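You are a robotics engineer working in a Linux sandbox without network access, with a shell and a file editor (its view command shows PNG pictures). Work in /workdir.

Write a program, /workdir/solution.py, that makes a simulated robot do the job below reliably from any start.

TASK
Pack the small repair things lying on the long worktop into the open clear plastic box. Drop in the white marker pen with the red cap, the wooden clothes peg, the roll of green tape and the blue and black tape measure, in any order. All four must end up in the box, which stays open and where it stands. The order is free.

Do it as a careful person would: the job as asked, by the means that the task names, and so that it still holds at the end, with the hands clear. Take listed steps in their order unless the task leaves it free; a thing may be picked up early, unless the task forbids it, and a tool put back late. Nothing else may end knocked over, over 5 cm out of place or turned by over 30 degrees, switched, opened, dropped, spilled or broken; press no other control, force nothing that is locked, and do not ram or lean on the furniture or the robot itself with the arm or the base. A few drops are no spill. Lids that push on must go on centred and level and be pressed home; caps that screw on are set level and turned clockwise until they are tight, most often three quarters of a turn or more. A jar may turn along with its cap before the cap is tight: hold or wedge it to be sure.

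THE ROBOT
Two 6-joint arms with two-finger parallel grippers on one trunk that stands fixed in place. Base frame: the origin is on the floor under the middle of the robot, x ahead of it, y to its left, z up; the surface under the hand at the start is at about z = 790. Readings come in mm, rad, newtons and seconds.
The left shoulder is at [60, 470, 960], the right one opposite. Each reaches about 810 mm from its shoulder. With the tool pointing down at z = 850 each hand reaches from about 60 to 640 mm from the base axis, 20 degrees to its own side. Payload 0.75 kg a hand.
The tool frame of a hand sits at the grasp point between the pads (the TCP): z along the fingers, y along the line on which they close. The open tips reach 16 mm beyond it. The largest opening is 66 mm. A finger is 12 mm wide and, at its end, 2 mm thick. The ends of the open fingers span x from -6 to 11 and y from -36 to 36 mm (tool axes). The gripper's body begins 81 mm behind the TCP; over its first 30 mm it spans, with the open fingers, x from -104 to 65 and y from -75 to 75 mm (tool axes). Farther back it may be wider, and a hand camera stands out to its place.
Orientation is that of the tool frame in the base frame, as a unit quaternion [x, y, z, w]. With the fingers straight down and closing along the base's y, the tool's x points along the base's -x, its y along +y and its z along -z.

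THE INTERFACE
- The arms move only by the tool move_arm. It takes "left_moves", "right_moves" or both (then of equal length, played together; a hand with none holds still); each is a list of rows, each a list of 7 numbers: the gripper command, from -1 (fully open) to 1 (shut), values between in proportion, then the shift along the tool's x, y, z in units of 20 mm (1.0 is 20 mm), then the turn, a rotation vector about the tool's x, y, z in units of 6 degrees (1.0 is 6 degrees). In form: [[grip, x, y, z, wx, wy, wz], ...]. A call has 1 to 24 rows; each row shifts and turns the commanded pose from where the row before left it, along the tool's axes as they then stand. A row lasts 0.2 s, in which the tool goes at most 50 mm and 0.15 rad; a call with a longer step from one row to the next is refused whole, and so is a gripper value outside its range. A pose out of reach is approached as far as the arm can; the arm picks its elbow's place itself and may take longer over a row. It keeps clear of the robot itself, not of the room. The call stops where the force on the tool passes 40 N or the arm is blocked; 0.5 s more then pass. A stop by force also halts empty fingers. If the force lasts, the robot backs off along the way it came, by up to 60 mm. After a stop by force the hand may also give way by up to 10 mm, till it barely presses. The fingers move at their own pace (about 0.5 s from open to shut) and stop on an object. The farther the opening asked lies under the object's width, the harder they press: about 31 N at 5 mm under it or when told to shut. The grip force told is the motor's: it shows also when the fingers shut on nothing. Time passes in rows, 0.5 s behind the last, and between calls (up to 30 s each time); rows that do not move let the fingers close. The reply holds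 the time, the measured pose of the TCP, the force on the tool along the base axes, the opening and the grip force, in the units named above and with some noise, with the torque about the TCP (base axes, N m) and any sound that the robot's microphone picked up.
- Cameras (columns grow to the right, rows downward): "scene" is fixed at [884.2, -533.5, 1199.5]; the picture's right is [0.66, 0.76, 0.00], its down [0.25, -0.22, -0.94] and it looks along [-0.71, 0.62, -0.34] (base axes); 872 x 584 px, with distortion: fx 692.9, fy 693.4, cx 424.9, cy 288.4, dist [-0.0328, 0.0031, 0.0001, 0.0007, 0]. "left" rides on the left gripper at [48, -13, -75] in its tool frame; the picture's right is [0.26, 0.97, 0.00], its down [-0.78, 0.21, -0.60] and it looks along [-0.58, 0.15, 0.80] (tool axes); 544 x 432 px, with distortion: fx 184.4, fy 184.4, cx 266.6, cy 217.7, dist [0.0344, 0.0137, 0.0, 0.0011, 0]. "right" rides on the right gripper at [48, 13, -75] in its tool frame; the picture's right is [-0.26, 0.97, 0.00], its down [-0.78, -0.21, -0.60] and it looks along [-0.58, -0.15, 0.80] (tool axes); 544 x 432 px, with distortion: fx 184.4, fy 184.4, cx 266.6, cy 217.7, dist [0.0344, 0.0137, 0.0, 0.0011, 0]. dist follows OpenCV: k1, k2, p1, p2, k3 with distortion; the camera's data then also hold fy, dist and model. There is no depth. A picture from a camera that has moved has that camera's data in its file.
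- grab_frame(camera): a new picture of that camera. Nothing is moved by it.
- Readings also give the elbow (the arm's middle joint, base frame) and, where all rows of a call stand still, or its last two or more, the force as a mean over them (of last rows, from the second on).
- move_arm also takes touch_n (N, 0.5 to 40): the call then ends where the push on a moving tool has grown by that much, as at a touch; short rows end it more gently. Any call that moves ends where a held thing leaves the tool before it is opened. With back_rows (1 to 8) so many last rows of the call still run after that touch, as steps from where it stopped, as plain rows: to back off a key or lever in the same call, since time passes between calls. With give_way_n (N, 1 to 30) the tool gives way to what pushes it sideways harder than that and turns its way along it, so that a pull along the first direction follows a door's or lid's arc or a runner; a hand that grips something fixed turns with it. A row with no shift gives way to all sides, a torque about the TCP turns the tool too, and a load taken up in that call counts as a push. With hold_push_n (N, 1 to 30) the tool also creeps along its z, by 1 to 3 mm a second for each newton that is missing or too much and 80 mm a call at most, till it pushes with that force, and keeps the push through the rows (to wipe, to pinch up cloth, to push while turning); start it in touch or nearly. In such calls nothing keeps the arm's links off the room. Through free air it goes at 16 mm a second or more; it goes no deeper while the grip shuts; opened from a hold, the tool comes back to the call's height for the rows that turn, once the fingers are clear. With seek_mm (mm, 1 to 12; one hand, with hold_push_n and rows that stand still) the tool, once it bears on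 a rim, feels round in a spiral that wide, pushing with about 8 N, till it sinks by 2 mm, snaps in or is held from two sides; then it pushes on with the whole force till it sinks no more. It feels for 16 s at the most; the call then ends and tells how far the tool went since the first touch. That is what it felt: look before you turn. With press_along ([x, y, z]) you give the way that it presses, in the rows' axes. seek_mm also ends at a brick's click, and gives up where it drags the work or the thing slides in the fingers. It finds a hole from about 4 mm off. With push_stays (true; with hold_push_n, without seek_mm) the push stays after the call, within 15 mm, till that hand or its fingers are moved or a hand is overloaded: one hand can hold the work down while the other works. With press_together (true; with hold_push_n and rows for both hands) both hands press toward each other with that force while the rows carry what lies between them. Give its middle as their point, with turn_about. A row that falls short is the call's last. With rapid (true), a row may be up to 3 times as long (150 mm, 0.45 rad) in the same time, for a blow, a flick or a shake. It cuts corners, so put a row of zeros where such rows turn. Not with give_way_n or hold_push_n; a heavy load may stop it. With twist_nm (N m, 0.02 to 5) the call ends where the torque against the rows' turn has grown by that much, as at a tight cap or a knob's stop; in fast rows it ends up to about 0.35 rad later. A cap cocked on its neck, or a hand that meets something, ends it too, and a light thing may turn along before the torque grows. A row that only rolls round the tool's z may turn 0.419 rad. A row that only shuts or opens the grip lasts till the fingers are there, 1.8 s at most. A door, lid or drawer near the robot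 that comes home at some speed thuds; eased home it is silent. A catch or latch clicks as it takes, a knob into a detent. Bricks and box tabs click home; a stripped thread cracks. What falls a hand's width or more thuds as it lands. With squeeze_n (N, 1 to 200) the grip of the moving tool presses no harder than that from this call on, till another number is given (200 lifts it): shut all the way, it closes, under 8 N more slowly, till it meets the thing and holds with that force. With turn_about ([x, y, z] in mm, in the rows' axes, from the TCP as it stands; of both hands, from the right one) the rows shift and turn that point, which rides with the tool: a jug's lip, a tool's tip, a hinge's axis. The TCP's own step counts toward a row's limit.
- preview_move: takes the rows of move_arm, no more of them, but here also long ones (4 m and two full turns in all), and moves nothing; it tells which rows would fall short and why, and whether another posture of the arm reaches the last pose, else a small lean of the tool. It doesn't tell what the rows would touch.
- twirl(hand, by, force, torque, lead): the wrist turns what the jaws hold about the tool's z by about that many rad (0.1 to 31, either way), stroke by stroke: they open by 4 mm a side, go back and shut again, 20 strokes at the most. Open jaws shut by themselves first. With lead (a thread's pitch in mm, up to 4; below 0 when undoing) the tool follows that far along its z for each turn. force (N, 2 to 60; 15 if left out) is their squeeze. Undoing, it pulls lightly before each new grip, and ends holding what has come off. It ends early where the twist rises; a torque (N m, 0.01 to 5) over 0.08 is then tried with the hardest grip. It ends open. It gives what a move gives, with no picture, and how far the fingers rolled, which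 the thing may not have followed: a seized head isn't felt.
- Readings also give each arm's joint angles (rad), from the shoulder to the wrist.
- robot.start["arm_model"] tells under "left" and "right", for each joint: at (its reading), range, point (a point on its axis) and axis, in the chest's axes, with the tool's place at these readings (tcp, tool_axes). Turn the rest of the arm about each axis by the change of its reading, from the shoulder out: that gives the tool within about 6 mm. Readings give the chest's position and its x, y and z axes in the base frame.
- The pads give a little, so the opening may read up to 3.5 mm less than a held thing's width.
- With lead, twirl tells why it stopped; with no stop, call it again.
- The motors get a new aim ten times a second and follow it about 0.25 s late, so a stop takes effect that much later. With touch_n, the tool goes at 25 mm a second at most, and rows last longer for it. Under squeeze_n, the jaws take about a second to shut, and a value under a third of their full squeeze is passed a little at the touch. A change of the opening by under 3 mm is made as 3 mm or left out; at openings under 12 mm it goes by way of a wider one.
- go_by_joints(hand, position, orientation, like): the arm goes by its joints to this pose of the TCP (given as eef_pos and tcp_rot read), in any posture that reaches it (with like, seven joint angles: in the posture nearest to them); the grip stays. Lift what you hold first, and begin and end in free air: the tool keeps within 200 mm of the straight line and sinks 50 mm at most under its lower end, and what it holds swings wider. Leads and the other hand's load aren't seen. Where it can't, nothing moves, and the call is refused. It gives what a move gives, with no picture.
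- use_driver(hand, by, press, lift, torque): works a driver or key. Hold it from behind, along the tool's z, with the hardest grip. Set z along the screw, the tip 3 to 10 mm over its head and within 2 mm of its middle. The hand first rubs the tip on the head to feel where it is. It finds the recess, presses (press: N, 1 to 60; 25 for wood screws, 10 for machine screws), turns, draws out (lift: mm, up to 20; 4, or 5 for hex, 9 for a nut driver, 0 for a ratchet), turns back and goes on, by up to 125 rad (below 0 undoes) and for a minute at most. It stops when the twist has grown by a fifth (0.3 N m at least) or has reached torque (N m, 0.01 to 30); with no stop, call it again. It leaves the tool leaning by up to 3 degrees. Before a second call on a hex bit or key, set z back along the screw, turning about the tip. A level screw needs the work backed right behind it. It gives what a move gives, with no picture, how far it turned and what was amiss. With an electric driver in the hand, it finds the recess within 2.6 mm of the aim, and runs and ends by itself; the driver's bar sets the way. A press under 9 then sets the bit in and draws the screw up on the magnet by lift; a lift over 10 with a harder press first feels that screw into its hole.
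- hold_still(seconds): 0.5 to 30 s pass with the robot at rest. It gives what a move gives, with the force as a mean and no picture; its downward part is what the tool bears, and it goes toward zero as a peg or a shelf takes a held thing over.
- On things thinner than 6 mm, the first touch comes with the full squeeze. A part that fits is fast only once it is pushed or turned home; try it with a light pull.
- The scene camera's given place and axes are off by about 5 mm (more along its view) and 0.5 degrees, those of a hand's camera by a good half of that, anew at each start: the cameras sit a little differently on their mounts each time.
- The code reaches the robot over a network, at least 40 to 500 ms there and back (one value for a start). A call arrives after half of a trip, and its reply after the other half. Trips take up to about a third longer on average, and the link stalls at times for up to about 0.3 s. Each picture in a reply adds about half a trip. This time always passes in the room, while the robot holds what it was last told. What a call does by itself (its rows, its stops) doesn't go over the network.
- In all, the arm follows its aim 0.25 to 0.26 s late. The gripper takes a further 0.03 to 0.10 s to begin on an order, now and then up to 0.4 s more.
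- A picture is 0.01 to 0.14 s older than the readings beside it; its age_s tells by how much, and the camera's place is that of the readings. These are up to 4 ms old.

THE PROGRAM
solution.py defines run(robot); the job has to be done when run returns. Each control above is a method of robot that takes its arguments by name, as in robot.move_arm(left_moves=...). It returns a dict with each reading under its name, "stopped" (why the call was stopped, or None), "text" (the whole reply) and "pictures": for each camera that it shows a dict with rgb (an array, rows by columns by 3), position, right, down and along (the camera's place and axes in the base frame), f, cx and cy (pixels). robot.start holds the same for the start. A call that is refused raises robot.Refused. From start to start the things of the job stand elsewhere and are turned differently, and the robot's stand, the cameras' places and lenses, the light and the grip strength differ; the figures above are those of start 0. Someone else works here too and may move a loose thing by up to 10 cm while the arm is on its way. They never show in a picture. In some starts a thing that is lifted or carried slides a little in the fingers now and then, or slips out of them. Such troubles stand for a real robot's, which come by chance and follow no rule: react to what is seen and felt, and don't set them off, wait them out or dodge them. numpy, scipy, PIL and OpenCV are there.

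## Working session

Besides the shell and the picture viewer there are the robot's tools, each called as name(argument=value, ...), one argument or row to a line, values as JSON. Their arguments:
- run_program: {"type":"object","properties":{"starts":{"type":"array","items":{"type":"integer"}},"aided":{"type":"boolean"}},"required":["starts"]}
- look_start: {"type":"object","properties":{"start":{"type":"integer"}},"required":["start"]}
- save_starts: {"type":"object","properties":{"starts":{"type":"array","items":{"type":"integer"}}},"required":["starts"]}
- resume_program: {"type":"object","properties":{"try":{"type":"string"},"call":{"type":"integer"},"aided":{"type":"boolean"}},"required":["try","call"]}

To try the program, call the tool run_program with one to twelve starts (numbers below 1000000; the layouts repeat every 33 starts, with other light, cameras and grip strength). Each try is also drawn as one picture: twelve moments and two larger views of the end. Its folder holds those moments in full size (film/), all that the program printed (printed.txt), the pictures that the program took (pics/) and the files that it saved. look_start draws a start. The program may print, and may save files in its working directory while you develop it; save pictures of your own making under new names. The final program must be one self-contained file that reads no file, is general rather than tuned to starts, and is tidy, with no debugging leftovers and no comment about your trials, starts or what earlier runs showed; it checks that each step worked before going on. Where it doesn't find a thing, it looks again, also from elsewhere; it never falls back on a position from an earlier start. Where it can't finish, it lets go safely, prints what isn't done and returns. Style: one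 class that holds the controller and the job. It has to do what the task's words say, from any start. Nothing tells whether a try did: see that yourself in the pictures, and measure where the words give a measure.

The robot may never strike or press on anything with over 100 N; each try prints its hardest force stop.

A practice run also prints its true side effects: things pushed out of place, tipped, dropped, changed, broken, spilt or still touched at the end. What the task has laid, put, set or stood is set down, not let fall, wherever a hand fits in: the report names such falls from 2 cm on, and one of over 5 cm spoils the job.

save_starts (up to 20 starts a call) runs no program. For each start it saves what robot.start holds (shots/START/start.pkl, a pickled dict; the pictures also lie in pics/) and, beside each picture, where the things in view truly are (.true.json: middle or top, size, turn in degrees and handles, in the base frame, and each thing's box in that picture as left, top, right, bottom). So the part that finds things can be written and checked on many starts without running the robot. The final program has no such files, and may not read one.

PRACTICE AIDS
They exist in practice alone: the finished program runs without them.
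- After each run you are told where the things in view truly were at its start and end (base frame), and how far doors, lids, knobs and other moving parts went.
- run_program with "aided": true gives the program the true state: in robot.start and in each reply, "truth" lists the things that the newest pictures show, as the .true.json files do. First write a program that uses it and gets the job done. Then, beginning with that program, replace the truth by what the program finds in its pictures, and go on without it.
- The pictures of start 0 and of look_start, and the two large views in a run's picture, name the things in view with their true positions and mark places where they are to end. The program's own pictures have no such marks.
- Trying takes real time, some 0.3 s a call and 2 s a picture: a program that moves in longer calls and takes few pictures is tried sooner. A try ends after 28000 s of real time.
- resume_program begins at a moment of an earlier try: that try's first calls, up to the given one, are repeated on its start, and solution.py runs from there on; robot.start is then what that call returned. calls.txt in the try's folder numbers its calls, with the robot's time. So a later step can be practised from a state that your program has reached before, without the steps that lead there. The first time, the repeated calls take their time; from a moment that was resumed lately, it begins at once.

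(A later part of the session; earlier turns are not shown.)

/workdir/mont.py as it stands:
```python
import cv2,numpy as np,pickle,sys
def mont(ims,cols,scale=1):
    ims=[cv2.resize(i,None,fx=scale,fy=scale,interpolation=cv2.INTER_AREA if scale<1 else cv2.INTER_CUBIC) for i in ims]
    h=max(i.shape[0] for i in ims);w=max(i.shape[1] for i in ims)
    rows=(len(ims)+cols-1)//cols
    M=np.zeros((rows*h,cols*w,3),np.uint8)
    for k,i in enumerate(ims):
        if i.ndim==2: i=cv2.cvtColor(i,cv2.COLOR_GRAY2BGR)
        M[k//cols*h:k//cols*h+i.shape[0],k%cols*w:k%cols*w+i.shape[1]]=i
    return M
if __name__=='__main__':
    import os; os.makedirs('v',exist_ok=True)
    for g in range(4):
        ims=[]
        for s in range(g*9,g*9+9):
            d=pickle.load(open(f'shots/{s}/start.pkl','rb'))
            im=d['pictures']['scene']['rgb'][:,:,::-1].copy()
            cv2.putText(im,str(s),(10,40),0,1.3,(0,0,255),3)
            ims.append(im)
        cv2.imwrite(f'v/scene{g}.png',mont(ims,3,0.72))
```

```bash
cd /workdir && cat src/c_see.py src/d_plan.py
```

```text
# ---------------------------------------------------------------------------------------- colours

RED, WHITE, GREEN, WOOD, DARK, HAZE, PLAIN = range(7)


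def tints(view):
    """Log brightness, redness and blueness of each pixel, against the worktop in the light there."""
    log = np.log(cv2.GaussianBlur(view.rgb.astype(np.float32), (0, 0), 0.7) + 8)
    tint = np.dstack([log[..., 1], log[..., 0] - log[..., 1], log[..., 2] - log[..., 1]])
    height, width = view.free.shape
    y, x = np.mgrid[-0.5:0.5:height * 1j, -0.5:0.5:width * 1j].astype(np.float32)
    terms = np.dstack([np.ones_like(x), x, y, x * x, x * y, y * y])
    worktop = np.zeros_like(view.free)
    spots = project(view, apply(inverse(view.pose), MAP[110:470:8, ::8].reshape(-1, 3)))
    cv2.fillConvexPoly(worktop, cv2.convexHull(spots.astype(np.int32)), 1)
    chosen = (worktop & view.free)[::4, ::4] > 0
    known, basis = cv2.blur(tint, (5, 5))[::4, ::4][chosen], terms[::4, ::4][chosen]
    light = np.vstack([np.median(known, 0), np.zeros((5, 3))])
    for _ in range(6):
        trust = np.exp(-0.5 * (((known - basis @ light) / (0.25, 0.04, 0.04)) ** 2).sum(1, keepdims=True)) + 1e-9
        light = np.linalg.solve(basis.T @ (basis * trust) + np.diag([0, 1, 1, 1, 1, 1]) * trust.sum() * 1e-4,
                                basis.T @ (known * trust))
    return np.moveaxis(tint - terms @ light.astype(np.float32), -1, 0)


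def colours(view):
    """For each colour a picture that is 1 where it shows, -1 where it doesn't and 0 where hidden."""
    def ramp(value, low, high):
        return np.clip((value - low) / (high - low) * 2 - 1, -1, 1)

    bright, red, blue = tints(view)
    pale = cv2.GaussianBlur(blue - 0.3 * red + 0.15 * bright, (0, 0), 0.7)
    found = np.zeros((7,) + bright.shape, np.float32)
    found[RED] = ramp(red + 0.7 * np.minimum(blue, 0), 0.12, 0.45)
    found[WHITE] = np.minimum(ramp(pale + 0.2 * bright, 0.04, 0.18), ramp(bright, -0.3, 0))
    found[GREEN] = ramp(np.minimum(-red, -1.3 * blue), 0.03, 0.25)
    found[WOOD] = np.minimum(ramp(np.minimum(-blue, 2 * red) - 0.08 * bright, 0.06, 0.25), ramp(bright, -1.5, -1.1))
    coloured = found[[RED, GREEN, WOOD]].max(0)
    found[DARK] = np.minimum(ramp(2 * blue - bright, 0.1, 1.2), -coloured)
    coloured = np.maximum(coloured, ramp(-bright, 0.4, 0.8))
    found[HAZE] = np.minimum(ramp(pale, -0.03, 0.16), ramp(-pale, -0.45, -0.25)) * np.clip(-coloured, 0, 1)
    found[PLAIN] = ramp(-np.hypot(np.hypot(red, blue), 0.3 * bright), -0.25, -0.15)
    return found * view.free


# ------------------------------------------------------------------------------------------ things

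RANDOM = np.random.default_rng(0)
RIM = 61.0


def both(a, b):
    """The signed distance to where two solids overlap, from the distances to each."""
    return np.hypot(np.maximum(a, 0), np.maximum(b, 0)) + np.minimum(np.maximum(a, b), 0)


def cavity(x, y, z):
    """The signed distance to the inside of the box's walls, at the height z over its underside."""
    depth = np.maximum(RIM - z, 0)
    radius = 21 - 0.05 * depth
    return both(np.abs(x) - 76.5 + 0.127 * depth + radius, np.abs(y) - 40.5 + 0.144 * depth + radius) - radius


def box_solid(x, y, z):
    return both(np.maximum(cavity(x, y, RIM) - 4.5, np.minimum(-cavity(x, y, z), z - 2)), z - RIM)


def measure_solid(x, y, z):
    case = both(both(np.hypot(x * (1 + 0.0015 * np.minimum(z, 0)), np.maximum(z, 0)) - 33, -33 - z), np.abs(y) - 14)
    return np.minimum(case, both(np.hypot(x, z) - 27, np.abs(y) - 16))


def distance(solid, points):
    return solid(points[..., 0], points[..., 1], points[..., 2])


def surface(solid, half):
    """Points that cover a solid's surface densely."""
    cloud = (RANDOM.uniform(-1, 1, (40000, 3)) * np.add(half, 2)).astype(np.float32)
    cloud = cloud[np.abs(distance(solid, cloud) - 0.5) < 1.2][:4000]
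    slope = np.stack([distance(solid, cloud + step) - distance(solid, cloud - step) for step in 0.05 * np.eye(3)], -1)
    return (cloud - 10 * slope * distance(solid, cloud)[:, None]).astype(np.float32)


def spread_out(cloud, count):
    gaps, chosen = np.full(len(cloud), np.inf), [np.abs(cloud).sum(1).argmax()]
    while len(chosen) < count:
        gaps = np.minimum(gaps, np.linalg.norm(cloud - cloud[chosen[-1]], axis=1))
        chosen.append(gaps.argmax())
    return cloud[chosen]


def ring(edge, z):
    """Points at the height z on the line where edge(x, y) is zero."""
    points = grid(np.arange(-85, 85, 0.5), np.arange(-50, 50, 0.5), [z])
    return points[np.abs(edge(points[:, 0], points[:, 1])) < 0.1]


def model(name, solid, cloud, parts, **facts):
    """A thing, in its own axes with z up.

    parts: (colour, sign, points); the outline of the points has that colour inside (sign 1) or
    outside (-1) for at least the width `band`.  rest: the height of its origin on the worktop.
    sure: the least score of a true fit.  width: what the fingers shut on.  gap: how far they open
    for it.  wall: how far aside of the middle it is gripped.  low, high: the limits of a grip's
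    shift along it, the height of the fingertips over its middle, and the tool's pitch and roll.
    """
    return Record(name=name, solid=solid, skin=spread_out(cloud, 110), parts=parts, **{"wall": 0.0, **facts})


def marker_model():
    def solid(x, y, z):
        return both(np.hypot(y, z) - 8.8, np.abs(x) - 67.5)

    cloud = surface(solid, (67.5, 9, 9))
    x = cloud[:, 0]
    parts = [(WHITE, 1, cloud[(x > -60) & (x < 18)]), (RED, 1, cloud[x > 20]), (RED, 1, cloud[x < -60])]
    return model("marker pen", solid, cloud, parts, band=6, rest=9.0, sure=0.42, width=17.6, gap=40,
                 low=(-30, -7, -0.6, -0.1), high=(30, -5, 0.6, 0.1))


def measure_model():
    cloud = surface(measure_solid, (35, 16, 33))
    return model("tape measure", measure_solid, cloud, [(DARK, 1, cloud * np.float32([1, 1.12, 1]))], band=10,
                 rest=33.0, sure=0.38, width=32, gap=58, low=(-8, -2, -0.6, -0.01), high=(8, 12, 0.6, 0.01))


def peg_model():
    def solid(x, y, z):
        return both(both(np.abs(x) - 36, np.abs(y) - 6), np.abs(z) - 5)

    cloud = surface(solid, (36, 6, 5))
    return model("clothes peg", solid, cloud, [(WOOD, 1, cloud)], band=5, rest=5.0, sure=0.38, width=12, gap=34,
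                 low=(-6, -3.5, -0.55, -0.02), high=(18, -1, 0.55, 0.02))


def roll_model():
    def solid(x, y, z):
        return both(np.abs(np.hypot(x, y) - 23.5) - 7.5, np.abs(z) - 9.5)

    cloud = surface(solid, (31, 31, 9.5))
    core = ring(lambda x, y: np.hypot(x, y) - 18.5, 9.5)
    return model("roll of tape", solid, cloud, [(GREEN, 1, cloud), (GREEN, -1, core)], band=8, rest=9.5, sure=0.5,
                 width=18, gap=38, wall=23.5, low=(-3, -4, -0.3, -0.03), high=(3, -1, 0.3, 0.03))


def box_model():
    rim = np.vstack([ring(lambda x, y: cavity(x, y, RIM) - 3.6, z) for z in (RIM - 5, RIM)])
    cloud = np.vstack([rim, ring(lambda x, y: cavity(x, y, 2) - 1.5, 2)])
    return model("box", box_solid, cloud, [(HAZE, 1, rim), (HAZE, 1, cloud)], band=9, rest=0.0, sure=0.17)


MARKER, MEASURE, PEG, ROLL, BOX = marker_model(), measure_model(), peg_model(), roll_model(), box_model()

# ------------------------------------------------------------------------------------ finding things


def minimise(cost, centre, spread, rounds=10, count=140):
    """Cross-entropy search; gives the best trial and its cost."""
    centre, shape = np.array(centre, float), np.diag(np.square(spread, dtype=float))
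    best = centre
    for _ in range(rounds):
        trials = RANDOM.multivariate_normal(centre, shape, count, check_valid="ignore")
        trials[0], trials[1] = best, centre
        costs = cost(trials)
        elite = trials[np.argsort(costs)[:count // 7]]
        best, centre, shape = elite[0], elite.mean(0), 0.7 * np.cov(elite.T) + 0.3 * shape
    return best, costs.min()


def marks(thing, eye):
    """Points on both sides of the thing's outlines as seen from the eye: (colour, points, weights)."""
    ahead = -eye / np.linalg.norm(eye)
    across = np.linalg.svd(ahead[None])[2][1:]
    offsets = thing.band * np.array([-1, -0.5, -0.17, 0.17, 0.5, 1])
    found = []
    for colour, sign, points in thing.parts:
        flat = (points - eye) @ across.T / ((points - eye) @ ahead)[:, None]
        hull = cv2.convexHull((1000 * flat).astype(np.float32), returnPoints=False)[:, 0]
        hull = np.append(hull, hull[0])
        way = np.cumsum(np.r_[0, np.linalg.norm(np.diff(flat[hull], axis=0), axis=1)]) * np.linalg.norm(eye)
        stations = np.linspace(0, way[-1], int(np.clip(way[-1] / 5, 8, 64)), endpoint=False)
        line = np.stack([np.interp(stations, way, axis) for axis in points[hull].T], -1)
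        outward = np.cross(np.roll(line, -1, 0) - np.roll(line, 1, 0), line - eye)
        outward *= np.sign(np.sum(outward * (line - line.mean(0)))) / np.linalg.norm(outward, axis=1, keepdims=True)
        shells = (line[:, None] + offsets[:, None] * outward[:, None]).reshape(-1, 3)
        found.append((colour, shells.astype(np.float32), np.tile(-sign * np.sign(offsets), len(line))))
    total = sum(len(weights) for _, _, weights in found)
    return [(colour, shells, (weights / total).astype(np.float32)) for colour, shells, weights in found]


def visible(thing, view, frame):
    """The share of the thing that lies in the picture and clear of the fingers."""
    return sample(view, view.free, apply(frame, thing.skin)[None]).mean()


def fit(thing, views, guess, spread, axes=np.eye(3)):
    """The pose near the guess that suits the pictures best, and its score (1 for a perfect match).

    spread tells how far the guess may be off: three shifts along and three turns about the axes.
    """
    frame, score = guess, 0.0
    for scale in (np.array(spread, float), 0.35 * np.array(spread)):
        tests = [(view, marks(thing, (inverse(frame) @ view.pose)[:3, 3])) for view in views
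                 if visible(thing, view, frame) > 0.1]
        to_room = np.kron(np.eye(2), axes) * scale

        def cost(steps):
            frames, total = nudged(frame, steps @ to_room.T), 0.001 * (steps ** 2).sum(1)
            for view, groups in tests:
                seen = inverse(view.pose) @ frames
                for colour, points, weights in groups:
                    pixels = project(view, apply(seen, points))
                    total -= cv2.remap(view.colours[colour], pixels, None, cv2.INTER_LINEAR) @ weights
            return total

        step, lowest = minimise(cost, np.zeros(6), np.ones(6), 7)
        frame = nudged(frame, to_room @ step)
        score = -lowest / max(0.5, sum(visible(thing, view, frame) for view, _ in tests))
    return frame, score


def hide(view, thing, frame):
    """Leave what a thing covers out of all further fits to this view."""
    outline = cv2.convexHull(project(view, apply(inverse(view.pose) @ frame, thing.skin)).astype(np.int32))
    view.free &= 1 - cv2.dilate(cv2.fillConvexPoly(np.zeros_like(view.free), outline, 1), np.ones((9, 9)))
    view.colours *= view.free


def merged(views, colour, height):
    """How much of the views shows the colour (0 to 2) at each second place of the map, at a height."""
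    level = MAP[::2, ::2] + np.float32([0, 0, height])
    cover = sum(sample(view, view.free * np.float32(1), level) for view in views)
    return sum(sample(view, view.colours[colour] + view.free, level) for view in views) / (cover + 0.5)


def candidates(thing, views, rest, region, count=3):
    """Likely poses within the region for a thing that lies like `rest`."""
    height = rest[2, 3] - TABLE + apply(pose(rotation=rest[:3, :3]), thing.parts[0][2])[:, 2].mean()
    groups = marks(thing, 1000 * rest[2, :3])
    images = {colour: merged(views, colour, height) for colour in {part[0] for part in thing.parts}}
    turns = pose(rotation=turn(2, np.arange(36) * np.pi / 18) @ rest[:3, :3])
    scores = np.zeros((len(turns),) + region.shape, np.float32)
    for score, frame in zip(scores, turns):
        for colour, points, weights in groups:
            kernel = np.zeros((105, 105), np.float32)
            np.add.at(kernel, tuple(np.round(apply(frame, points)[:, :2] / 2 + 52).astype(int).T), weights)
            score += cv2.filter2D(images[colour], -1, cv2.GaussianBlur(kernel, (0, 0), 0.7))
    peaks = np.where(region, scores.max(0), -np.inf).astype(np.float32)
    for _ in range(count):
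        i, j = np.unravel_index(peaks.argmax(), peaks.shape)
        yield pose((*MAP[2 * i, 2 * j, :2], rest[2, 3])) @ turns[scores[:, i, j].argmax()]
        cv2.circle(peaks, (int(j), int(i)), 15, -np.inf, -1)


def front_edge(views):
    """The x at which the worktop begins."""
    return MAP_CORNER[0] + 2 * np.argmax((merged(views, PLAIN, 0) > 1.1).mean(1) > 0.6)


def best_fit(results):
    return max(results, key=lambda result: result[1])


def find_resting(thing, views, region, count=3):
    """Where in the region the thing rests on the worktop, and the score of that."""
    turns = (0, 1, 2) if thing is MEASURE else (0,)
    return best_fit(fit(thing, views, guess @ pose(rotation=turn(2, angle)), (5, 5, 0, 0, 0, 0.2))
                    for guess in candidates(thing, views, pose((0, 0, TABLE + thing.rest)), region, count)
                    for angle in turns)


def find_raised(thing, views, region):
    """Where in the region the thing lies at any height and slant, as in or on the box."""
    guesses = [guess for height in (4, 22, 40, 60)
               for guess in candidates(thing, views, pose((0, 0, TABLE + thing.rest + height)), region, 1)]
    return best_fit(fit(thing, views, guess, (6, 6, 7, 0.25, 0.25, 0.2)) for guess in guesses)


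def around(frame, radius):
    """The places of the map (each second one) that lie near a pose."""
    return np.linalg.norm(MAP[::2, ::2, :2] - frame[:2, 3], axis=-1) < radius


# ---------------------------------------------------------------------------------------- planning

FINGERTIP = np.array([3.5, 0, 16])
CLUTTER_TOP = TABLE + 100  # how high the other things on the worktop may stand
REACH = 595.0  # from the shoulder to the wrist
RELEASE = 7.0  # how much wider the fingers open to let go in the box


def finger_points(width):
    z = np.arange(16, -81, -4.0)
    levels = [-80, -60, -50, -40, -20, 0, 16]
    back, front = np.interp(z, levels, [-22, -22, -27, -27, -18, -9, -3]), np.interp(z, levels, [22, 22, 25, 25, 20, 14, 10])
    thick = np.interp(z, levels, [25, 25, 27, 26, 19, 9, 2])
    outer = [np.column_stack([x, width / 2 + thick, z]) for x in (back, front)]
    inner = [np.column_stack([x, np.full_like(z, width / 2), z])[:7] for x in (back, front)]
    finger = np.vstack(outer + inner)
    return np.vstack([finger, finger * (1, -1, 1)]).astype(np.float32)


BODY_POINTS = np.vstack([grid([-27, 0, 27], np.linspace(-76, 76, 7), [-78]), grid([45, 68], [-28, 0, 28], [-72]),
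                         grid([-104, -80, -55], [-25, 25], [-90]), grid([-104, 45], [-30, 30], [-130])])


def excess(value, limit=0.0):
    return np.maximum(value - limit, 0)


def clearance(points, obstacles):
    """How far each stack of points stays from the things, each of which counts down to the worktop."""
    least = np.full(points.shape[:-2], 99.0)
    for thing, frame in obstacles:
        lifted = points.copy()
        lifted[..., 2] = np.maximum(points[..., 2], frame[2, 3])
        least = np.minimum(least, distance(thing.solid, apply(inverse(frame), lifted)).min(-1))
    return least


def near(obstacles, frame, radius=230):
    return [(thing, other) for thing, other in obstacles if np.linalg.norm((other - frame)[:2, 3]) < radius]


def tool_cost(arm, tool, width, obstacles, lift):
    """The cost of a tool pose: reach (also when lifted), posture, and nearness to anything."""
    shoulder = arm.shoulder + arm.shift
    span = np.linalg.norm(wrist_offset(shoulder, raised(tool, lift)), axis=-1)
    twist, pitch, roll = np.abs(backward(shoulder, tool) - arm.bias).T[3:]
    lean = np.arccos(np.clip(-tool[:, 2, 2], -1, 1))
    cost = 0.5 * excess(span, REACH - 2) ** 2 + 12 * lean ** 2 + 100 * excess(lean, 0.6) + 0.6 * roll
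    cost += 300 * (excess(roll, 2.7) + excess(twist, 1.3) + excess(0.45, pitch) + excess(pitch, 2.0))
    fingers, body = apply(tool, finger_points(width)), apply(tool, BODY_POINTS)
    cost += 2 * excess(4.5, clearance(fingers, obstacles)) ** 2 + 4 * excess(TABLE + 2, fingers[..., 2].min(1)) ** 2
    cost += excess(9, clearance(body, obstacles)) ** 2 + excess(TABLE + 25, body[..., 2].min(1)) ** 2
    behind = body[..., 0] - tool[:, None, 0, 3] - 30
    return cost + 0.5 * excess(np.minimum(behind, CLUTTER_TOP - body[..., 2])).max(1)


def grip_pose(thing, grips):
    """The tool in the thing's axes, for grips (spin, shift, tip height, pitch, roll)."""
    spin, shift, height, pitch, roll = np.moveaxis(grips, -1, 0)
    tips = pose(np.stack([shift, np.full_like(shift, thing.wall), height], -1), turn(0, roll) @ turn(1, np.pi + pitch))
    return pose(rotation=turn(2, spin)) @ tips @ pose(-FINGERTIP)


def pick_cost(arm, thing, frame, grips, obstacles):
    low, high = np.array(thing.low), np.array(thing.high)
    off = (2 * grips[:, 1:] - low - high) / (high - low)
    tool = frame @ grip_pose(thing, grips)
    return (tool_cost(arm, tool, thing.gap, near(obstacles, frame) + [(thing, frame)], 40)
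            + (off ** 2) @ (3, 1, 2, 1) + 60 * (excess(np.abs(off), 1) ** 2).sum(1))


def place_pose(base, places, grip):
    """The thing in the room, for places (x, y, z, the tool's yaw, pitch, roll) over the base."""
    unspin = turn(2, np.arctan2(grip[..., 0, 1], grip[..., 1, 1]))
    return base @ pose(places[..., :3], attitude(*np.moveaxis(places[..., 3:], -1, 0)) @ unspin)


def box_cost(arm, thing, grip, box, places, obstacles):
    """The cost of letting go in the box: low, clear of everything, and leaving room for the rest."""
    frames = place_pose(box, places, grip)
    x, y, z, _, pitch, roll = places.T
    skin, obstacles = apply(frames, thing.skin), near(obstacles, box)
    cost = tool_cost(arm, frames @ grip, thing.width + RELEASE, obstacles, excess(TABLE + RIM + 6, skin[..., 2].min(1)))
    cost += z - thing.rest + 1.5 * excess(3.5, clearance(skin, obstacles)) ** 2
    cost += 5 * excess(cavity(*np.moveaxis(apply(inverse(box), skin)[..., :2], -1, 0), RIM).max(1), -3) ** 2
    if thing is MARKER:
        return cost + excess(15, np.abs(y)) + 40 * pitch ** 2
    if thing is MEASURE:
        return cost + 0.6 * excess(33, np.abs(x)) + 200 * (pitch ** 2 + roll ** 2)
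    return cost + 20 * (pitch ** 2 + roll ** 2)


def table_cost(arm, other, thing, grip, places, obstacles, front):
    """The cost of setting the thing down on the worktop where the other arm can take it."""
    frames = place_pose(np.eye(4), places, grip)
    skin = apply(frames, thing.skin)
    cost = tool_cost(arm, frames @ grip, thing.gap, obstacles, 40) + 0.05 * excess(40, clearance(skin, obstacles)) ** 2
    cost += 0.2 * excess(front + 25, skin[..., 0].min(1)) ** 2 + 0.2 * excess(skin[..., 0].max(1), front + 230) ** 2
    cost += 0.2 * excess(np.linalg.norm(places[:, :2] - other.shoulder[:2], axis=1), 520)
    cost += 8 * (skin[..., 2].min(1) - TABLE - 1.5) ** 2 + 2000 * places[:, 4] ** 2
    return cost + places[:, 5] ** 2 * (20 if thing is MARKER else 2000)


def best_of(cost, starts, spread):
    """Search briefly from each start, then thoroughly from the most promising."""
    for rounds, count, share in ((5, 70, 1.0), (18, 140, 0.6)):
        found = sorted((minimise(cost, start, np.multiply(spread, share), rounds, count) for start in starts),
                       key=lambda result: result[1])
        starts = [trial for trial, _ in found[:3]]
    return found[0]


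PLACE_SPREAD = (8, 6, 8, 0.08, 0.08, 0.15)


def box_starts(thing):
    spots = [(x, y) for x in ((0,) if thing is MARKER else (-30, 30)) for y in ((0,) if thing is ROLL else (-10, 10))]
    yaws = np.arange(6) * np.pi / 3 if thing is ROLL else (0, np.pi)
    return [(x, y, thing.rest + (40 if thing is PEG else 22), yaw, 0, 0) for x, y in spots for yaw in yaws]


def plan_grip(arm, thing, frame, obstacles, box=None):
    """The arm's best grip on the thing and its cost; with a box, that of putting it in as well."""
    middle = np.add(thing.low, thing.high) / 2
    grips = [(spin, *middle) for spin in (np.arange(4) * np.pi / 2 if thing is ROLL else (0, np.pi))]
    spread = (0.4 * (thing is ROLL), *(thing.high - middle) / 1.5)

    def taking(trials):
        return pick_cost(arm, thing, frame, trials[:, :5], obstacles)

    def packing(trials):
        return taking(trials) + box_cost(arm, thing, grip_pose(thing, trials[:, :5]), box, trials[:, 5:], obstacles)

    if box is None:
        trial, cost = best_of(taking, grips, spread)
    else:
        trial, cost = best_of(packing, [grip + place for grip in grips for place in box_starts(thing)],
                              spread + PLACE_SPREAD)
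    return grip_pose(thing, trial[:5]), cost
```

```bash
cd /workdir && cat src/e_ctrl.py wrap.py lg.py mk.sh
```

```text
# ------------------------------------------------------------------------------------------ the job

THINGS = (MARKER, MEASURE, ROLL, PEG)  # packed in this order, they lie lowest
SURVEY = [(310, 310, 0.0), (430, 300, 0.26), (450, 140, 0.55), (410, 80, 0.3), (310, 90, 0.0)]  # x, y, lean
RELAY_COST = 20.0  # of passing a thing to the other hand by way of the worktop
WORST_COST = 150.0  # no plan that costs more is carried out


class Lost(Exception):
    pass


class Packer:
    """The controller of both arms, and the job."""

    def __init__(self, robot):
        self.robot, self.reading = robot, robot.start
        self.arms, self.map, self.front, self.worktop = {}, None, None, None
        self.poses = {}  # by name: where the box and the things were last seen
        self.held, self.relays = None, []
        for hand, side in SIDE.items():
            tool = self.read_tool(hand)
            shoulder = np.array([60.0, 470.0 * side, 960.0])
            camera = make_view(robot.start["pictures"][hand], (1, 1)).pose
            # aim: the commanded angles; way: the side of its play that each joint is on;
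            # bias and shift: what the true angles and the true place differ from the read ones by.
            self.arms[hand] = Record(shoulder=shoulder, aim=backward(shoulder, tool), way=np.zeros(6), grip=-1.0,
                                     bias=np.zeros(6), shift=np.zeros(3), mount=inverse(tool) @ camera)

    # ---- moving

    def read_tool(self, hand):
        return pose(self.reading[hand + "_eef_pos"], Rotation.from_quat(self.reading[hand + "_tcp_rot"]).as_matrix())

    def read_angles(self, hand):
        return backward(self.arms[hand].shoulder, self.read_tool(hand))

    def width(self, hand):
        return float(self.reading[hand + "_width"])

    def tool(self, hand):
        """The true pose of the tool."""
        arm = self.arms[hand]
        return forward(arm.shoulder + arm.shift, self.read_angles(hand) + arm.bias)

    def move(self, hand, goal, step=30.0, **guards):
        """Take the tool along a straight line to a true pose; False if it was stopped on the way."""
        arm = self.arms[hand]
        shoulder = arm.shoulder + arm.shift
        start, first = self.tool(hand), self.read_angles(hand) + arm.bias
        last = backward(shoulder, goal)
        lead = arm.aim - first - PLAY * arm.way
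        travel = goal[:3, 3] - start[:3, 3]
        count = int(max(np.linalg.norm(travel) / step, np.abs(last - first)[3:].sum() / 0.11)) + 1
        rows, before = [], first
        for share in np.arange(1, count + 1) / count:
            rotation = forward(shoulder, first + share * (last - first))[:3, :3]
            angles = backward(shoulder, pose(start[:3, 3] + share * travel, rotation))
            arm.way = np.where(np.abs(angles - before) > 0.001, np.sign(angles - before), arm.way)
            aim = angles + lead + PLAY * arm.way
            rows += rows_between(forward(arm.shoulder, arm.aim), forward(arm.shoulder, aim), arm.grip)
            arm.aim, before = aim, angles
        for k in range(0, len(rows), 24):
            self.reading = self.robot.move_arm(**{hand + "_moves": rows[k:k + 24]}, **guards)
            if self.reading["stopped"] or any("out of reach" in key for key in self.reading):
                arm.aim = self.read_angles(hand) + arm.aim - (last - arm.bias)
                return False
        return True

    def set_width(self, hand, width):
        arm = self.arms[hand]
        arm.grip = float(np.clip(1 - width / 33, -1, 1))
        self.reading = self.robot.move_arm(**{hand + "_moves": [[arm.grip, 0, 0, 0, 0, 0, 0]]})

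    def lifted(self, tool, bottom=CLUTTER_TOP):
        """The tool pose, raised till neither the fingers nor what they hold are under this height."""
        points = FINGERTIP[None]
        if self.held:
            points = np.vstack([points, apply(inverse(self.held.grip), self.held.thing.skin)])
        return raised(tool, excess(bottom, apply(tool, points)[:, 2].min()))

    def rise(self, hand):
        tool = self.tool(hand)
        if (self.lifted(tool) - tool)[2, 3] > 8:
            self.move(hand, self.lifted(tool), 20)

    def park(self, hand):
        rest = pointing_down((290, 380 * SIDE[hand], 1040))
        if np.linalg.norm((rest - self.tool(hand))[:3, 3]) > 50:
            self.rise(hand)
            self.move(hand, rest)

    def travel(self, hand, goal):
        """Take the tool over everything on the worktop to above the goal."""
        self.park(OTHER[hand])
        self.rise(hand)
        return self.move(hand, self.lifted(goal), 22 if self.held else 30)

    # ---- looking

    def picture(self, camera, slack):
        return make_view(self.robot.grab_frame(camera=camera)["pictures"][camera], slack)

    def learn_offsets(self, hand, view, angles):
        """Explain a located view by offsets of the wrist's joints and a shift of the whole arm."""
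        arm = self.arms[hand]
        tool = view.pose @ inverse(arm.mount)
        arm.bias[3:] = (wrist_angles(angles, tool[:3, :3]) - angles[3:] + np.pi) % (2 * np.pi) - np.pi
        arm.shift = (tool - forward(arm.shoulder, angles + arm.bias))[:3, 3]

    def look(self, hand):
        """Take a picture, and learn from it where the hand truly is if the map allows."""
        arm = self.arms[hand]
        view = self.picture(hand, (6, 0.04))
        view.pose = view.guess = self.tool(hand) @ arm.mount
        mask_fingers(view, arm.mount, self.width(hand))
        if locate(view, self.map):
            self.learn_offsets(hand, view, self.read_angles(hand))
        view.colours = colours(view)
        return view

    def viewpoints(self, hand):
        """Lead the hand through the poses from which it overlooks its half of the worktop."""
        for x, y, lean in SURVEY:
            self.travel(hand, pointing_down((x, SIDE[hand] * y, 1010), 0, lean))
            yield

    def survey(self):
        """Picture the worktop with both hands, calibrate their cameras and build the map."""
        for hand in SIDE:
            self.park(hand)
        scene, views, latest = self.picture("scene", (6, 0.009)), [], {}
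        for hand, arm in self.arms.items():
            taken = [(self.picture(hand, (5, 0.07)), self.tool(hand)) for _ in self.viewpoints(hand)]
            arm.mount = calibrate([view for view, _ in taken], arm.mount, self.width(hand))
            for view, tool in taken:
                view.pose = view.guess = tool @ arm.mount
                mask_fingers(view, arm.mount, self.width(hand))
                views.append(view)
            latest[hand] = views[-1], self.read_angles(hand)
        self.map = build_map([scene] + views)
        for hand in SIDE:
            self.learn_offsets(hand, *latest[hand])
        for view in views:
            view.colours = colours(view)
        self.front = front_edge(views)
        reached = [around(pose(arm.shoulder), 780) for arm in self.arms.values()]
        self.worktop = (MAP[::2, ::2, 0] > self.front) & np.any(reached, 0)
        return views

    def look_closely(self, hand, frame):
        """Three views from above of what lies at this pose."""
        x, y = frame[:2, 3] - self.arms[hand].shoulder[:2]
        facing = pointing_down((*frame[:2, 3], TABLE + 25), np.arctan2(y, x), np.clip((np.hypot(x, y) - 520) / 330, 0.05, 0.6))
        views = []
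        for offset in ((-45, 50, -140), (-5, 0, -150), (-45, -50, -140)):
            self.travel(hand, facing @ pose(offset))
            views.append(self.look(hand))
        return views

    def nearer_hand(self, frame):
        return "left" if frame[1, 3] > 0 else "right"

    def tour(self):
        """Fresh views of the whole worktop."""
        return [self.look(hand) for hand in SIDE for _ in self.viewpoints(hand)]

    # ---- keeping track

    def note(self, thing, frame):
        """Keep a new pose; what lies in the box goes along with it."""
        if thing is BOX and BOX.name in self.poses:
            old = self.poses[BOX.name]
            if frame[:3, 0] @ old[:3, 0] < 0:
                frame = frame @ pose(rotation=turn(2, np.pi))
            for content in filter(self.packed, THINGS):
                self.poses[content.name] = frame @ inverse(old) @ self.poses[content.name]
        if thing is MARKER or thing is PEG:
            x, y, z = frame[:3, 0]
            frame = pose(frame[:3, 3], attitude(np.arctan2(y, x), -np.arcsin(z)))
        self.poses[thing.name] = frame

    def packed(self, thing):
        if thing.name not in self.poses or BOX.name not in self.poses:
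            return False
        frame = inverse(self.poses[BOX.name]) @ self.poses[thing.name]
        x, y, _ = apply(frame, thing.skin).T
        return frame[2, 3] < RIM - 3 and cavity(x, y, RIM).max() < 12

    def obstacles(self, thing):
        return [(other, self.poses[other.name]) for other in (BOX, *THINGS)
                if other is not thing and other.name in self.poses]

    def take_stock(self, views):
        """Find the box and the things in views of the whole worktop; look closer where in doubt."""
        for thing in (BOX, *THINGS):
            frame, score = find_resting(thing, views, self.worktop)
            if score < thing.sure and not self.packed(thing):
                frame, score = self.search(thing, frame)
            if score >= thing.sure and not (self.packed(thing) and self.over_box(frame)):
                self.note(thing, frame)
            elif not self.packed(thing):
                self.poses.pop(thing.name, None)

    def over_box(self, frame):
        return BOX.name in self.poses and cavity(*(inverse(self.poses[BOX.name]) @ frame)[:2, 3], RIM) < 0

    def search(self, thing, likeliest):
        """Look closely into the box and at the likeliest place for a thing that wasn't seen well."""
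        for place in ([] if thing is BOX or BOX.name not in self.poses else [self.poses[BOX.name]]) + [likeliest]:
            views = self.look_closely(self.nearer_hand(place), place)
            found = find_resting(thing, views, self.worktop & around(place, 200))
            if thing is not BOX:
                found = best_fit([found, find_raised(thing, views, around(place, 110))])
            if found[1] >= thing.sure:
                break
        return found

    def follow(self, thing, views):
        """Find a thing again near its last pose; how far it has moved, or None if it isn't seen."""
        old = self.poses[thing.name]
        frame, score = fit(thing, views, old, (4, 4, 0, 0, 0, 0.08 * (thing is not ROLL)))
        if thing is BOX or score < thing.sure + 0.1:
            elsewhere, rival = find_resting(thing, views, self.worktop & around(old, 140), 2)
            if rival > score + 0.04:
                frame, score = elsewhere, rival
        if score < thing.sure:
            return None
        self.note(thing, frame)
        shape = thing.skin[:1] * 0 if thing is ROLL else thing.skin
        return np.linalg.norm(apply(self.poses[thing.name] - old, shape), axis=1).max()

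    # ---- handling

    def choose(self, thing):
        """The hand and the grip for a thing, and whether it goes to the other hand first."""
        frame, box, obstacles = self.poses[thing.name], self.poses[BOX.name], self.obstacles(thing)
        options = []
        for hand, arm in self.arms.items():
            if np.linalg.norm(frame[:2, 3] - arm.shoulder[:2]) < 760:
                options.append((*plan_grip(arm, thing, frame, obstacles, box), hand, False))
        grip, cost, hand, _ = min(options, key=lambda option: option[1])
        if cost > RELAY_COST + 10 and self.relays.count(thing.name) < 2:
            other = self.arms[OTHER[hand]]
            handy = pose((*other.shoulder[:2] + (320, 380 * SIDE[hand]), TABLE + thing.rest))
            inside = [(content, at) for content, at in obstacles if content is BOX or self.packed(content)]
            onward = plan_grip(other, thing, handy, inside, box)[1]
            taking = plan_grip(self.arms[hand], thing, frame, obstacles)
            options.append((taking[0], RELAY_COST + onward + excess(taking[1], 10), hand, True))
        return min(options, key=lambda option: option[1])

    def pick(self, hand, thing, grip):
        """Take the thing, checking on the way down that it still lies there; False if it has moved."""
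        self.set_width(hand, thing.gap)
        self.travel(hand, self.poses[thing.name] @ grip)
        for height in (24, 0, 0):
            view = self.look(hand)
            moved = self.follow(thing, [view])
            if moved is None:
                raise Lost(f"the {thing.name} is no longer where it was")
            if moved > 12:
                return False
            self.move(hand, raised(self.poses[thing.name] @ grip, height), 15)
        self.set_width(hand, 0)
        if abs(self.width(hand) - thing.width) > 7:
            self.let_go(hand, thing.gap)
            raise Lost(f"the fingers missed the {thing.name}")
        self.held = Record(hand=hand, thing=thing, grip=grip, width=self.width(hand))
        del self.poses[thing.name]
        self.rise(hand)
        self.check_hold()
        return True

    def check_hold(self):
        """Feel and see that the thing is still held, and measure how it lies in the fingers."""
        hand, thing = self.held.hand, self.held.thing
        view = self.look(hand)
        if self.width(hand) < min(self.held.width - 5, 7):
            self.held = None
            raise Lost(f"the {thing.name} slipped out of the fingers")
        tool = self.tool(hand)
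        spread = (4, 1, 3, 0.06, 0.06, 0) if thing is ROLL else (4, 0, 3, 0, 0.06, 0)
        frame, score = fit(thing, [view], tool @ inverse(self.held.grip), spread, tool[:3, :3])
        if score > thing.sure - 0.1:
            self.held.grip = inverse(frame) @ tool
        hide(view, thing, frame)
        return view

    def let_go(self, hand, width):
        self.set_width(hand, width)
        self.held = None
        self.move(hand, self.tool(hand) @ pose((0, 0, -25)), 10)
        self.rise(hand)

    def lower(self, base, place):
        """Let the held thing down to its place, correcting the aim by a last look; True if it got there."""
        hand = self.held.hand
        for height in (18, 0):
            goal = place_pose(base, place, self.held.grip) @ self.held.grip
            self.move(hand, raised(goal, height), 12)
            if height:
                self.check_hold()
        return (self.tool(hand) - goal)[2, 3] < 15

    def set_down(self):
        """Set the held thing down on a free part of the worktop that both arms reach."""
        hand, thing = self.held.hand, self.held.thing
        starts = [(x, y, TABLE + thing.rest + 1.5, yaw, 0, 0) for x in self.front + np.array([70, 140])
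                  for y in (-150, -75, 0, 75, 150) for yaw in np.arange(4) * np.pi / 2]

        def cost(places):
            return table_cost(self.arms[hand], self.arms[OTHER[hand]], thing, self.held.grip, places,
                              self.obstacles(thing), self.front)

        place, _ = best_of(cost, starts, (20, 20, 1, 0.3, 0.02, 0.05))
        self.travel(hand, place_pose(np.eye(4), place, self.held.grip) @ self.held.grip)
        self.check_hold()
        place, _ = minimise(cost, place, (3, 3, 1, 0.03, 0.02, 0.03))
        self.lower(np.eye(4), place)
        self.note(thing, self.tool(hand) @ inverse(self.held.grip))
        self.let_go(hand, thing.gap)
        self.relays.append(thing.name)
        frame, score = find_resting(thing, self.look_closely(hand, self.poses[thing.name]),
                                    self.worktop & around(self.poses[thing.name], 140), 2)
        if score < thing.sure:
            raise Lost(f"the {thing.name} isn't where it was set down")
        self.note(thing, frame)

    def put_in(self):
        """Carry the held thing into the box and let it go there; False if this arm can't."""
        hand, thing = self.held.hand, self.held.thing

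        def cost(places):
            return box_cost(self.arms[hand], thing, self.held.grip, self.poses[BOX.name], places, self.obstacles(thing))

        def goal():
            return place_pose(self.poses[BOX.name], place, self.held.grip) @ self.held.grip

        for _ in range(4):
            place, lowest = best_of(cost, box_starts(thing), PLACE_SPREAD)
            if lowest > WORST_COST:
                return False
            self.travel(hand, goal())
            moved = self.follow(BOX, [self.check_hold()])
            if moved is None:
                return False
            if moved > 10:
                continue
            place, lowest = minimise(cost, place, np.multiply(PLACE_SPREAD, 0.3))
            self.move(hand, self.lifted(goal(), TABLE + RIM + 8), 15)
            self.check_hold()
            place, lowest = minimise(cost, place, np.multiply(PLACE_SPREAD, 0.3))
            if lowest < WORST_COST and self.lower(self.poses[BOX.name], place):
                self.note(thing, self.tool(hand) @ inverse(self.held.grip))
                self.let_go(hand, self.width(hand) + RELEASE + 1)
                return True
        return False

    def inspect_box(self, hand, newest):
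        """See how the things lie in the box, now that the newest was let go there."""
        views = self.look_closely(hand, self.poses[BOX.name])
        self.follow(BOX, views)
        for thing in filter(self.packed, THINGS):
            frame, score = fit(thing, views, self.poses[thing.name], (3, 5, 3, 0.1, 0.1, 0.1))
            if thing is not newest and score > thing.sure:
                self.note(thing, frame)
        frame, score = best_fit([fit(newest, views, self.poses[newest.name], (5, 7, 7, 0.2, 0.2, 0.15)),
                                 find_raised(newest, views, around(self.poses[BOX.name], 70))])
        if score < newest.sure - 0.1:
            del self.poses[newest.name]
            raise Lost(f"the {newest.name} isn't to be seen in the box")
        self.note(newest, frame)

    def pack(self, thing):
        """Take the thing one step toward the box: into it, or to where the other hand can get it."""
        grip, cost, hand, relay = self.choose(thing)
        if cost > WORST_COST:
            raise Lost(f"there is no safe way to get the {thing.name} into the box")
        if not self.pick(hand, thing, grip):
            return
        if relay or not self.put_in():
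            self.set_down()
        else:
            self.inspect_box(hand, thing)

    def work(self):
        self.take_stock(self.survey())
        setbacks, checked = [], False
        for _ in range(24):
            todo = [thing for thing in THINGS if not self.packed(thing) and setbacks.count(thing.name) < 4]
            if not todo and checked:
                break
            checked = not todo
            try:
                if checked:
                    self.take_stock(self.tour())
                elif BOX.name not in self.poses or todo[0].name not in self.poses:
                    raise Lost(f"the box or the {todo[0].name} wasn't found")
                else:
                    self.pack(todo[0])
            except Lost as reason:
                print(f"Looking again: {reason}.")
                setbacks.append(todo[0].name)
                self.open_hands()
                self.take_stock(self.tour())

    def open_hands(self):
        for hand in SIDE:
            self.rise(hand)
            self.set_width(hand, 66)

    def run(self):
        self.work()
        for hand in SIDE:
            self.park(hand)
        missing = [thing.name for thing in THINGS if not self.packed(thing)]
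        print("Not in the box: " + ", ".join(missing) + "." if missing else "All four things are in the box.")


def run(robot):
    Packer(robot).run()
import sys,pickle,time,builtins,traceback,functools
import sol
from sol import *
NAMES={'marker pen':'marker pen','tape measure':'tape measure','clothes peg':'clothes peg','roll of tape':'insulating tape','box':'food box'}
LOG=open('trace.txt','w'); VIEWS=[]; EV=[]
def P(*a): builtins.print(*a,file=LOG,flush=True)
def fmt(F):
    return '(%.1f %.1f %.1f y%.0f p%.0f r%.0f)'%(*F[:3,3],*Rotation.from_matrix(F[:3,:3]).as_euler('ZYX',degrees=True))
class Proxy:
    def __init__(s,r): s.r=r; s.start=r.start; s.Refused=r.Refused; s.truth={}; s.n=0; s.t=0
    def __getattr__(s,k):
        def f(**kw):
            o=getattr(s.r,k)(**kw); s.n+=1; s.t=o.get('time_s',s.t)
            for t in o.get('truth') or []: s.truth[t['name']]=t
            if o.get('stopped'): P('   STOP',o['stopped'])
            for key in o:
                if 'reach' in key or 'sound' in key or 'heard' in key: P('   !!',key,o[key])
            return o
        return f
class Dbg(Packer):
    def tr(s,thing):
        t=s.robot.truth.get(NAMES[thing.name]); return '' if not t else 'truth %s y%s t%s'%(t['centre'],t['yaw'],t['tilt'])
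    def move(s,h,goal,*a,**k):
        ok=super().move(h,goal,*a,**k); T=s.tool(h)
        if goal[2,3]<900: P('  [%d %.0fs] move'%(s.robot.n,s.robot.t),h[0],goal[:3,3].round(0),'err',(T-goal)[:3,3].round(1),'F',np.round(s.reading[h+'_ft_force']),'w',s.width(h))
        return ok
    def picture(s,c,sl):
        v=super().picture(c,sl); v.cam=c; v.call=s.robot.n; VIEWS.append(v); return v
    def look(s,h):
        a=s.tool(h); v=super().look(h); b=s.tool(h); v.free0=v.free.copy(); v.tool=b; v.held=s.held and (s.held.thing.name,s.held.grip)
        v.truth=dict(s.robot.truth); v.poses=dict(s.poses)
        if b[2,3]<930 or not hasattr(v,'ties'): P('  look #%d'%(len(VIEWS)-1),h[0],getattr(v,'ties','FAILED'),(b-a)[:3,3].round(1),'z %.1f'%b[2,3])
        for o in VIEWS:
            for k in('texture','weight'): vars(o).pop(k,None)
        for o in VIEWS[:-24]: vars(o).pop('colours',None)
        return v
    def note(s,thing,F):
        super().note(thing,F); P('  note',thing.name,fmt(s.poses[thing.name]),'score %.2f'%LAST[0],'' if thing is BOX or not s.packed(thing) else 'IN '+fmt(inverse(s.poses['box'])@s.poses[thing.name]),s.tr(thing))
    def choose(s,thing):
        o=super().choose(thing); P('CHOOSE',thing.name,fmt(o[0]),'cost %.0f'%o[1],*o[2:]); return o
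    def check_hold(s):
        g=s.held.grip; v=super().check_hold(); H=inverse(s.held.grip)
        P('  hold score %.2f'%LAST[0],'in tool',H[:3,3].round(1),'d',(H-inverse(g))[:3,3].round(1),np.degrees(rotation_vector(H[:3,:3]@g[:3,:3])).round(0),'room',fmt(s.tool(s.held.hand)@H),s.tr(s.held.thing)); return v
    def lower(s,base,place):
        P('  lower',place[:3].round(0),np.degrees(place[3:]).round(0),'cost %.0f'%COST[0]); return super().lower(base,place)
LAST=[0]; COST=[0]
def hook(name,f):
    g=getattr(sol,name)
    def h(*a,**k):
        r=g(*a,**k); f(a,r); return r
    setattr(sol,name,h)
hook('fit',lambda a,r:LAST.__setitem__(0,r[1])); hook('best_fit',lambda a,r:LAST.__setitem__(0,r[1])); hook('minimise',lambda a,r:COST.__setitem__(0,r[1]))
for m in ('pick','put_in','set_down','inspect_box','take_stock','search','tour'):
    def mk(m):
        def f(s,*a,**k):
            P(m.upper(),'[%d %.0fs]'%(s.robot.n,s.robot.t)); return getattr(Packer,m)(s,*a,**k)
        return f
    setattr(Dbg,m,mk(m))
def pr(*a): builtins.print(*a); P('PRINT',*a)
sol.print=pr
def run(robot):
    d=Dbg(Proxy(robot)); t0=time.process_time()
    try: d.run()
    finally:
        P('cpu',time.process_time()-t0,'calls',d.robot.n)
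        log=[('',{k:x for k,x in vars(v).items() if k not in('texture','weight','gray','colours')}) for v in VIEWS]
        pickle.dump(dict(log=log,poses=d.poses,map=d.map and vars(d.map),front=d.front),open('log.pkl','wb'))
import pickle,numpy as np,cv2
from sol import *
from mont import mont
def load(run):
    d=pickle.load(open(f'runs/{run}/log.pkl','rb')); out=[]
    for tag,v in d['log']:
        v=Record(**v); v.tag=tag; v.gray=cv2.cvtColor(v.rgb,cv2.COLOR_RGB2GRAY).astype(np.float32); out.append(v)
    return out,d
def overlay(v,T,F,shade=None,half=70,k=2.5,col=(0,255,255)):
    c=project(v,apply(inverse(v.pose),F[None,:3,3]))[0]
    px=project(v,apply(inverse(v.pose)@F,T.skin))
    half=max(half,np.abs(px-c).max()*1.15); half=min(half,200); k=175/half
    M=np.array([[k,0,175-k*c[0]],[0,k,175-k*c[1]]],np.float32)
    src=v.rgb[:,:,::-1] if shade is None else cv2.cvtColor((v.colours[shade]*127+128).astype(np.uint8),cv2.COLOR_GRAY2BGR)
    im=cv2.warpAffine(np.ascontiguousarray(src),M,(350,350),flags=cv2.INTER_CUBIC)
    for q in px*k+M[:,2]: cv2.circle(im,(int(q[0]),int(q[1])),1,col if shade is None else (0,0,255),-1)
    return im
cd /workdir; cat src/[a-z]_*.py > sol.py
```

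```bash
cd /workdir && df -h . | tail -1 && du -sh runs && ls runs && ls runs/010_start0 && cat solution.py
```

```text
/dev/vda        252G  2.3G   79G   3% /
628M	runs
003_start0
004_start0
005_start0
005_start11
005_start3
006_start2
007_start2
008_start0
008_start1
009_start12
009_start14
009_start16
009_start19
009_start21
009_start29
009_start31
009_start8
010_start0
calls.txt
film
film.png
log.pkl
pics
printed.txt
solution.py
trace.txt
import sys; sys.path.insert(0,'/workdir')
from wrap import run
```

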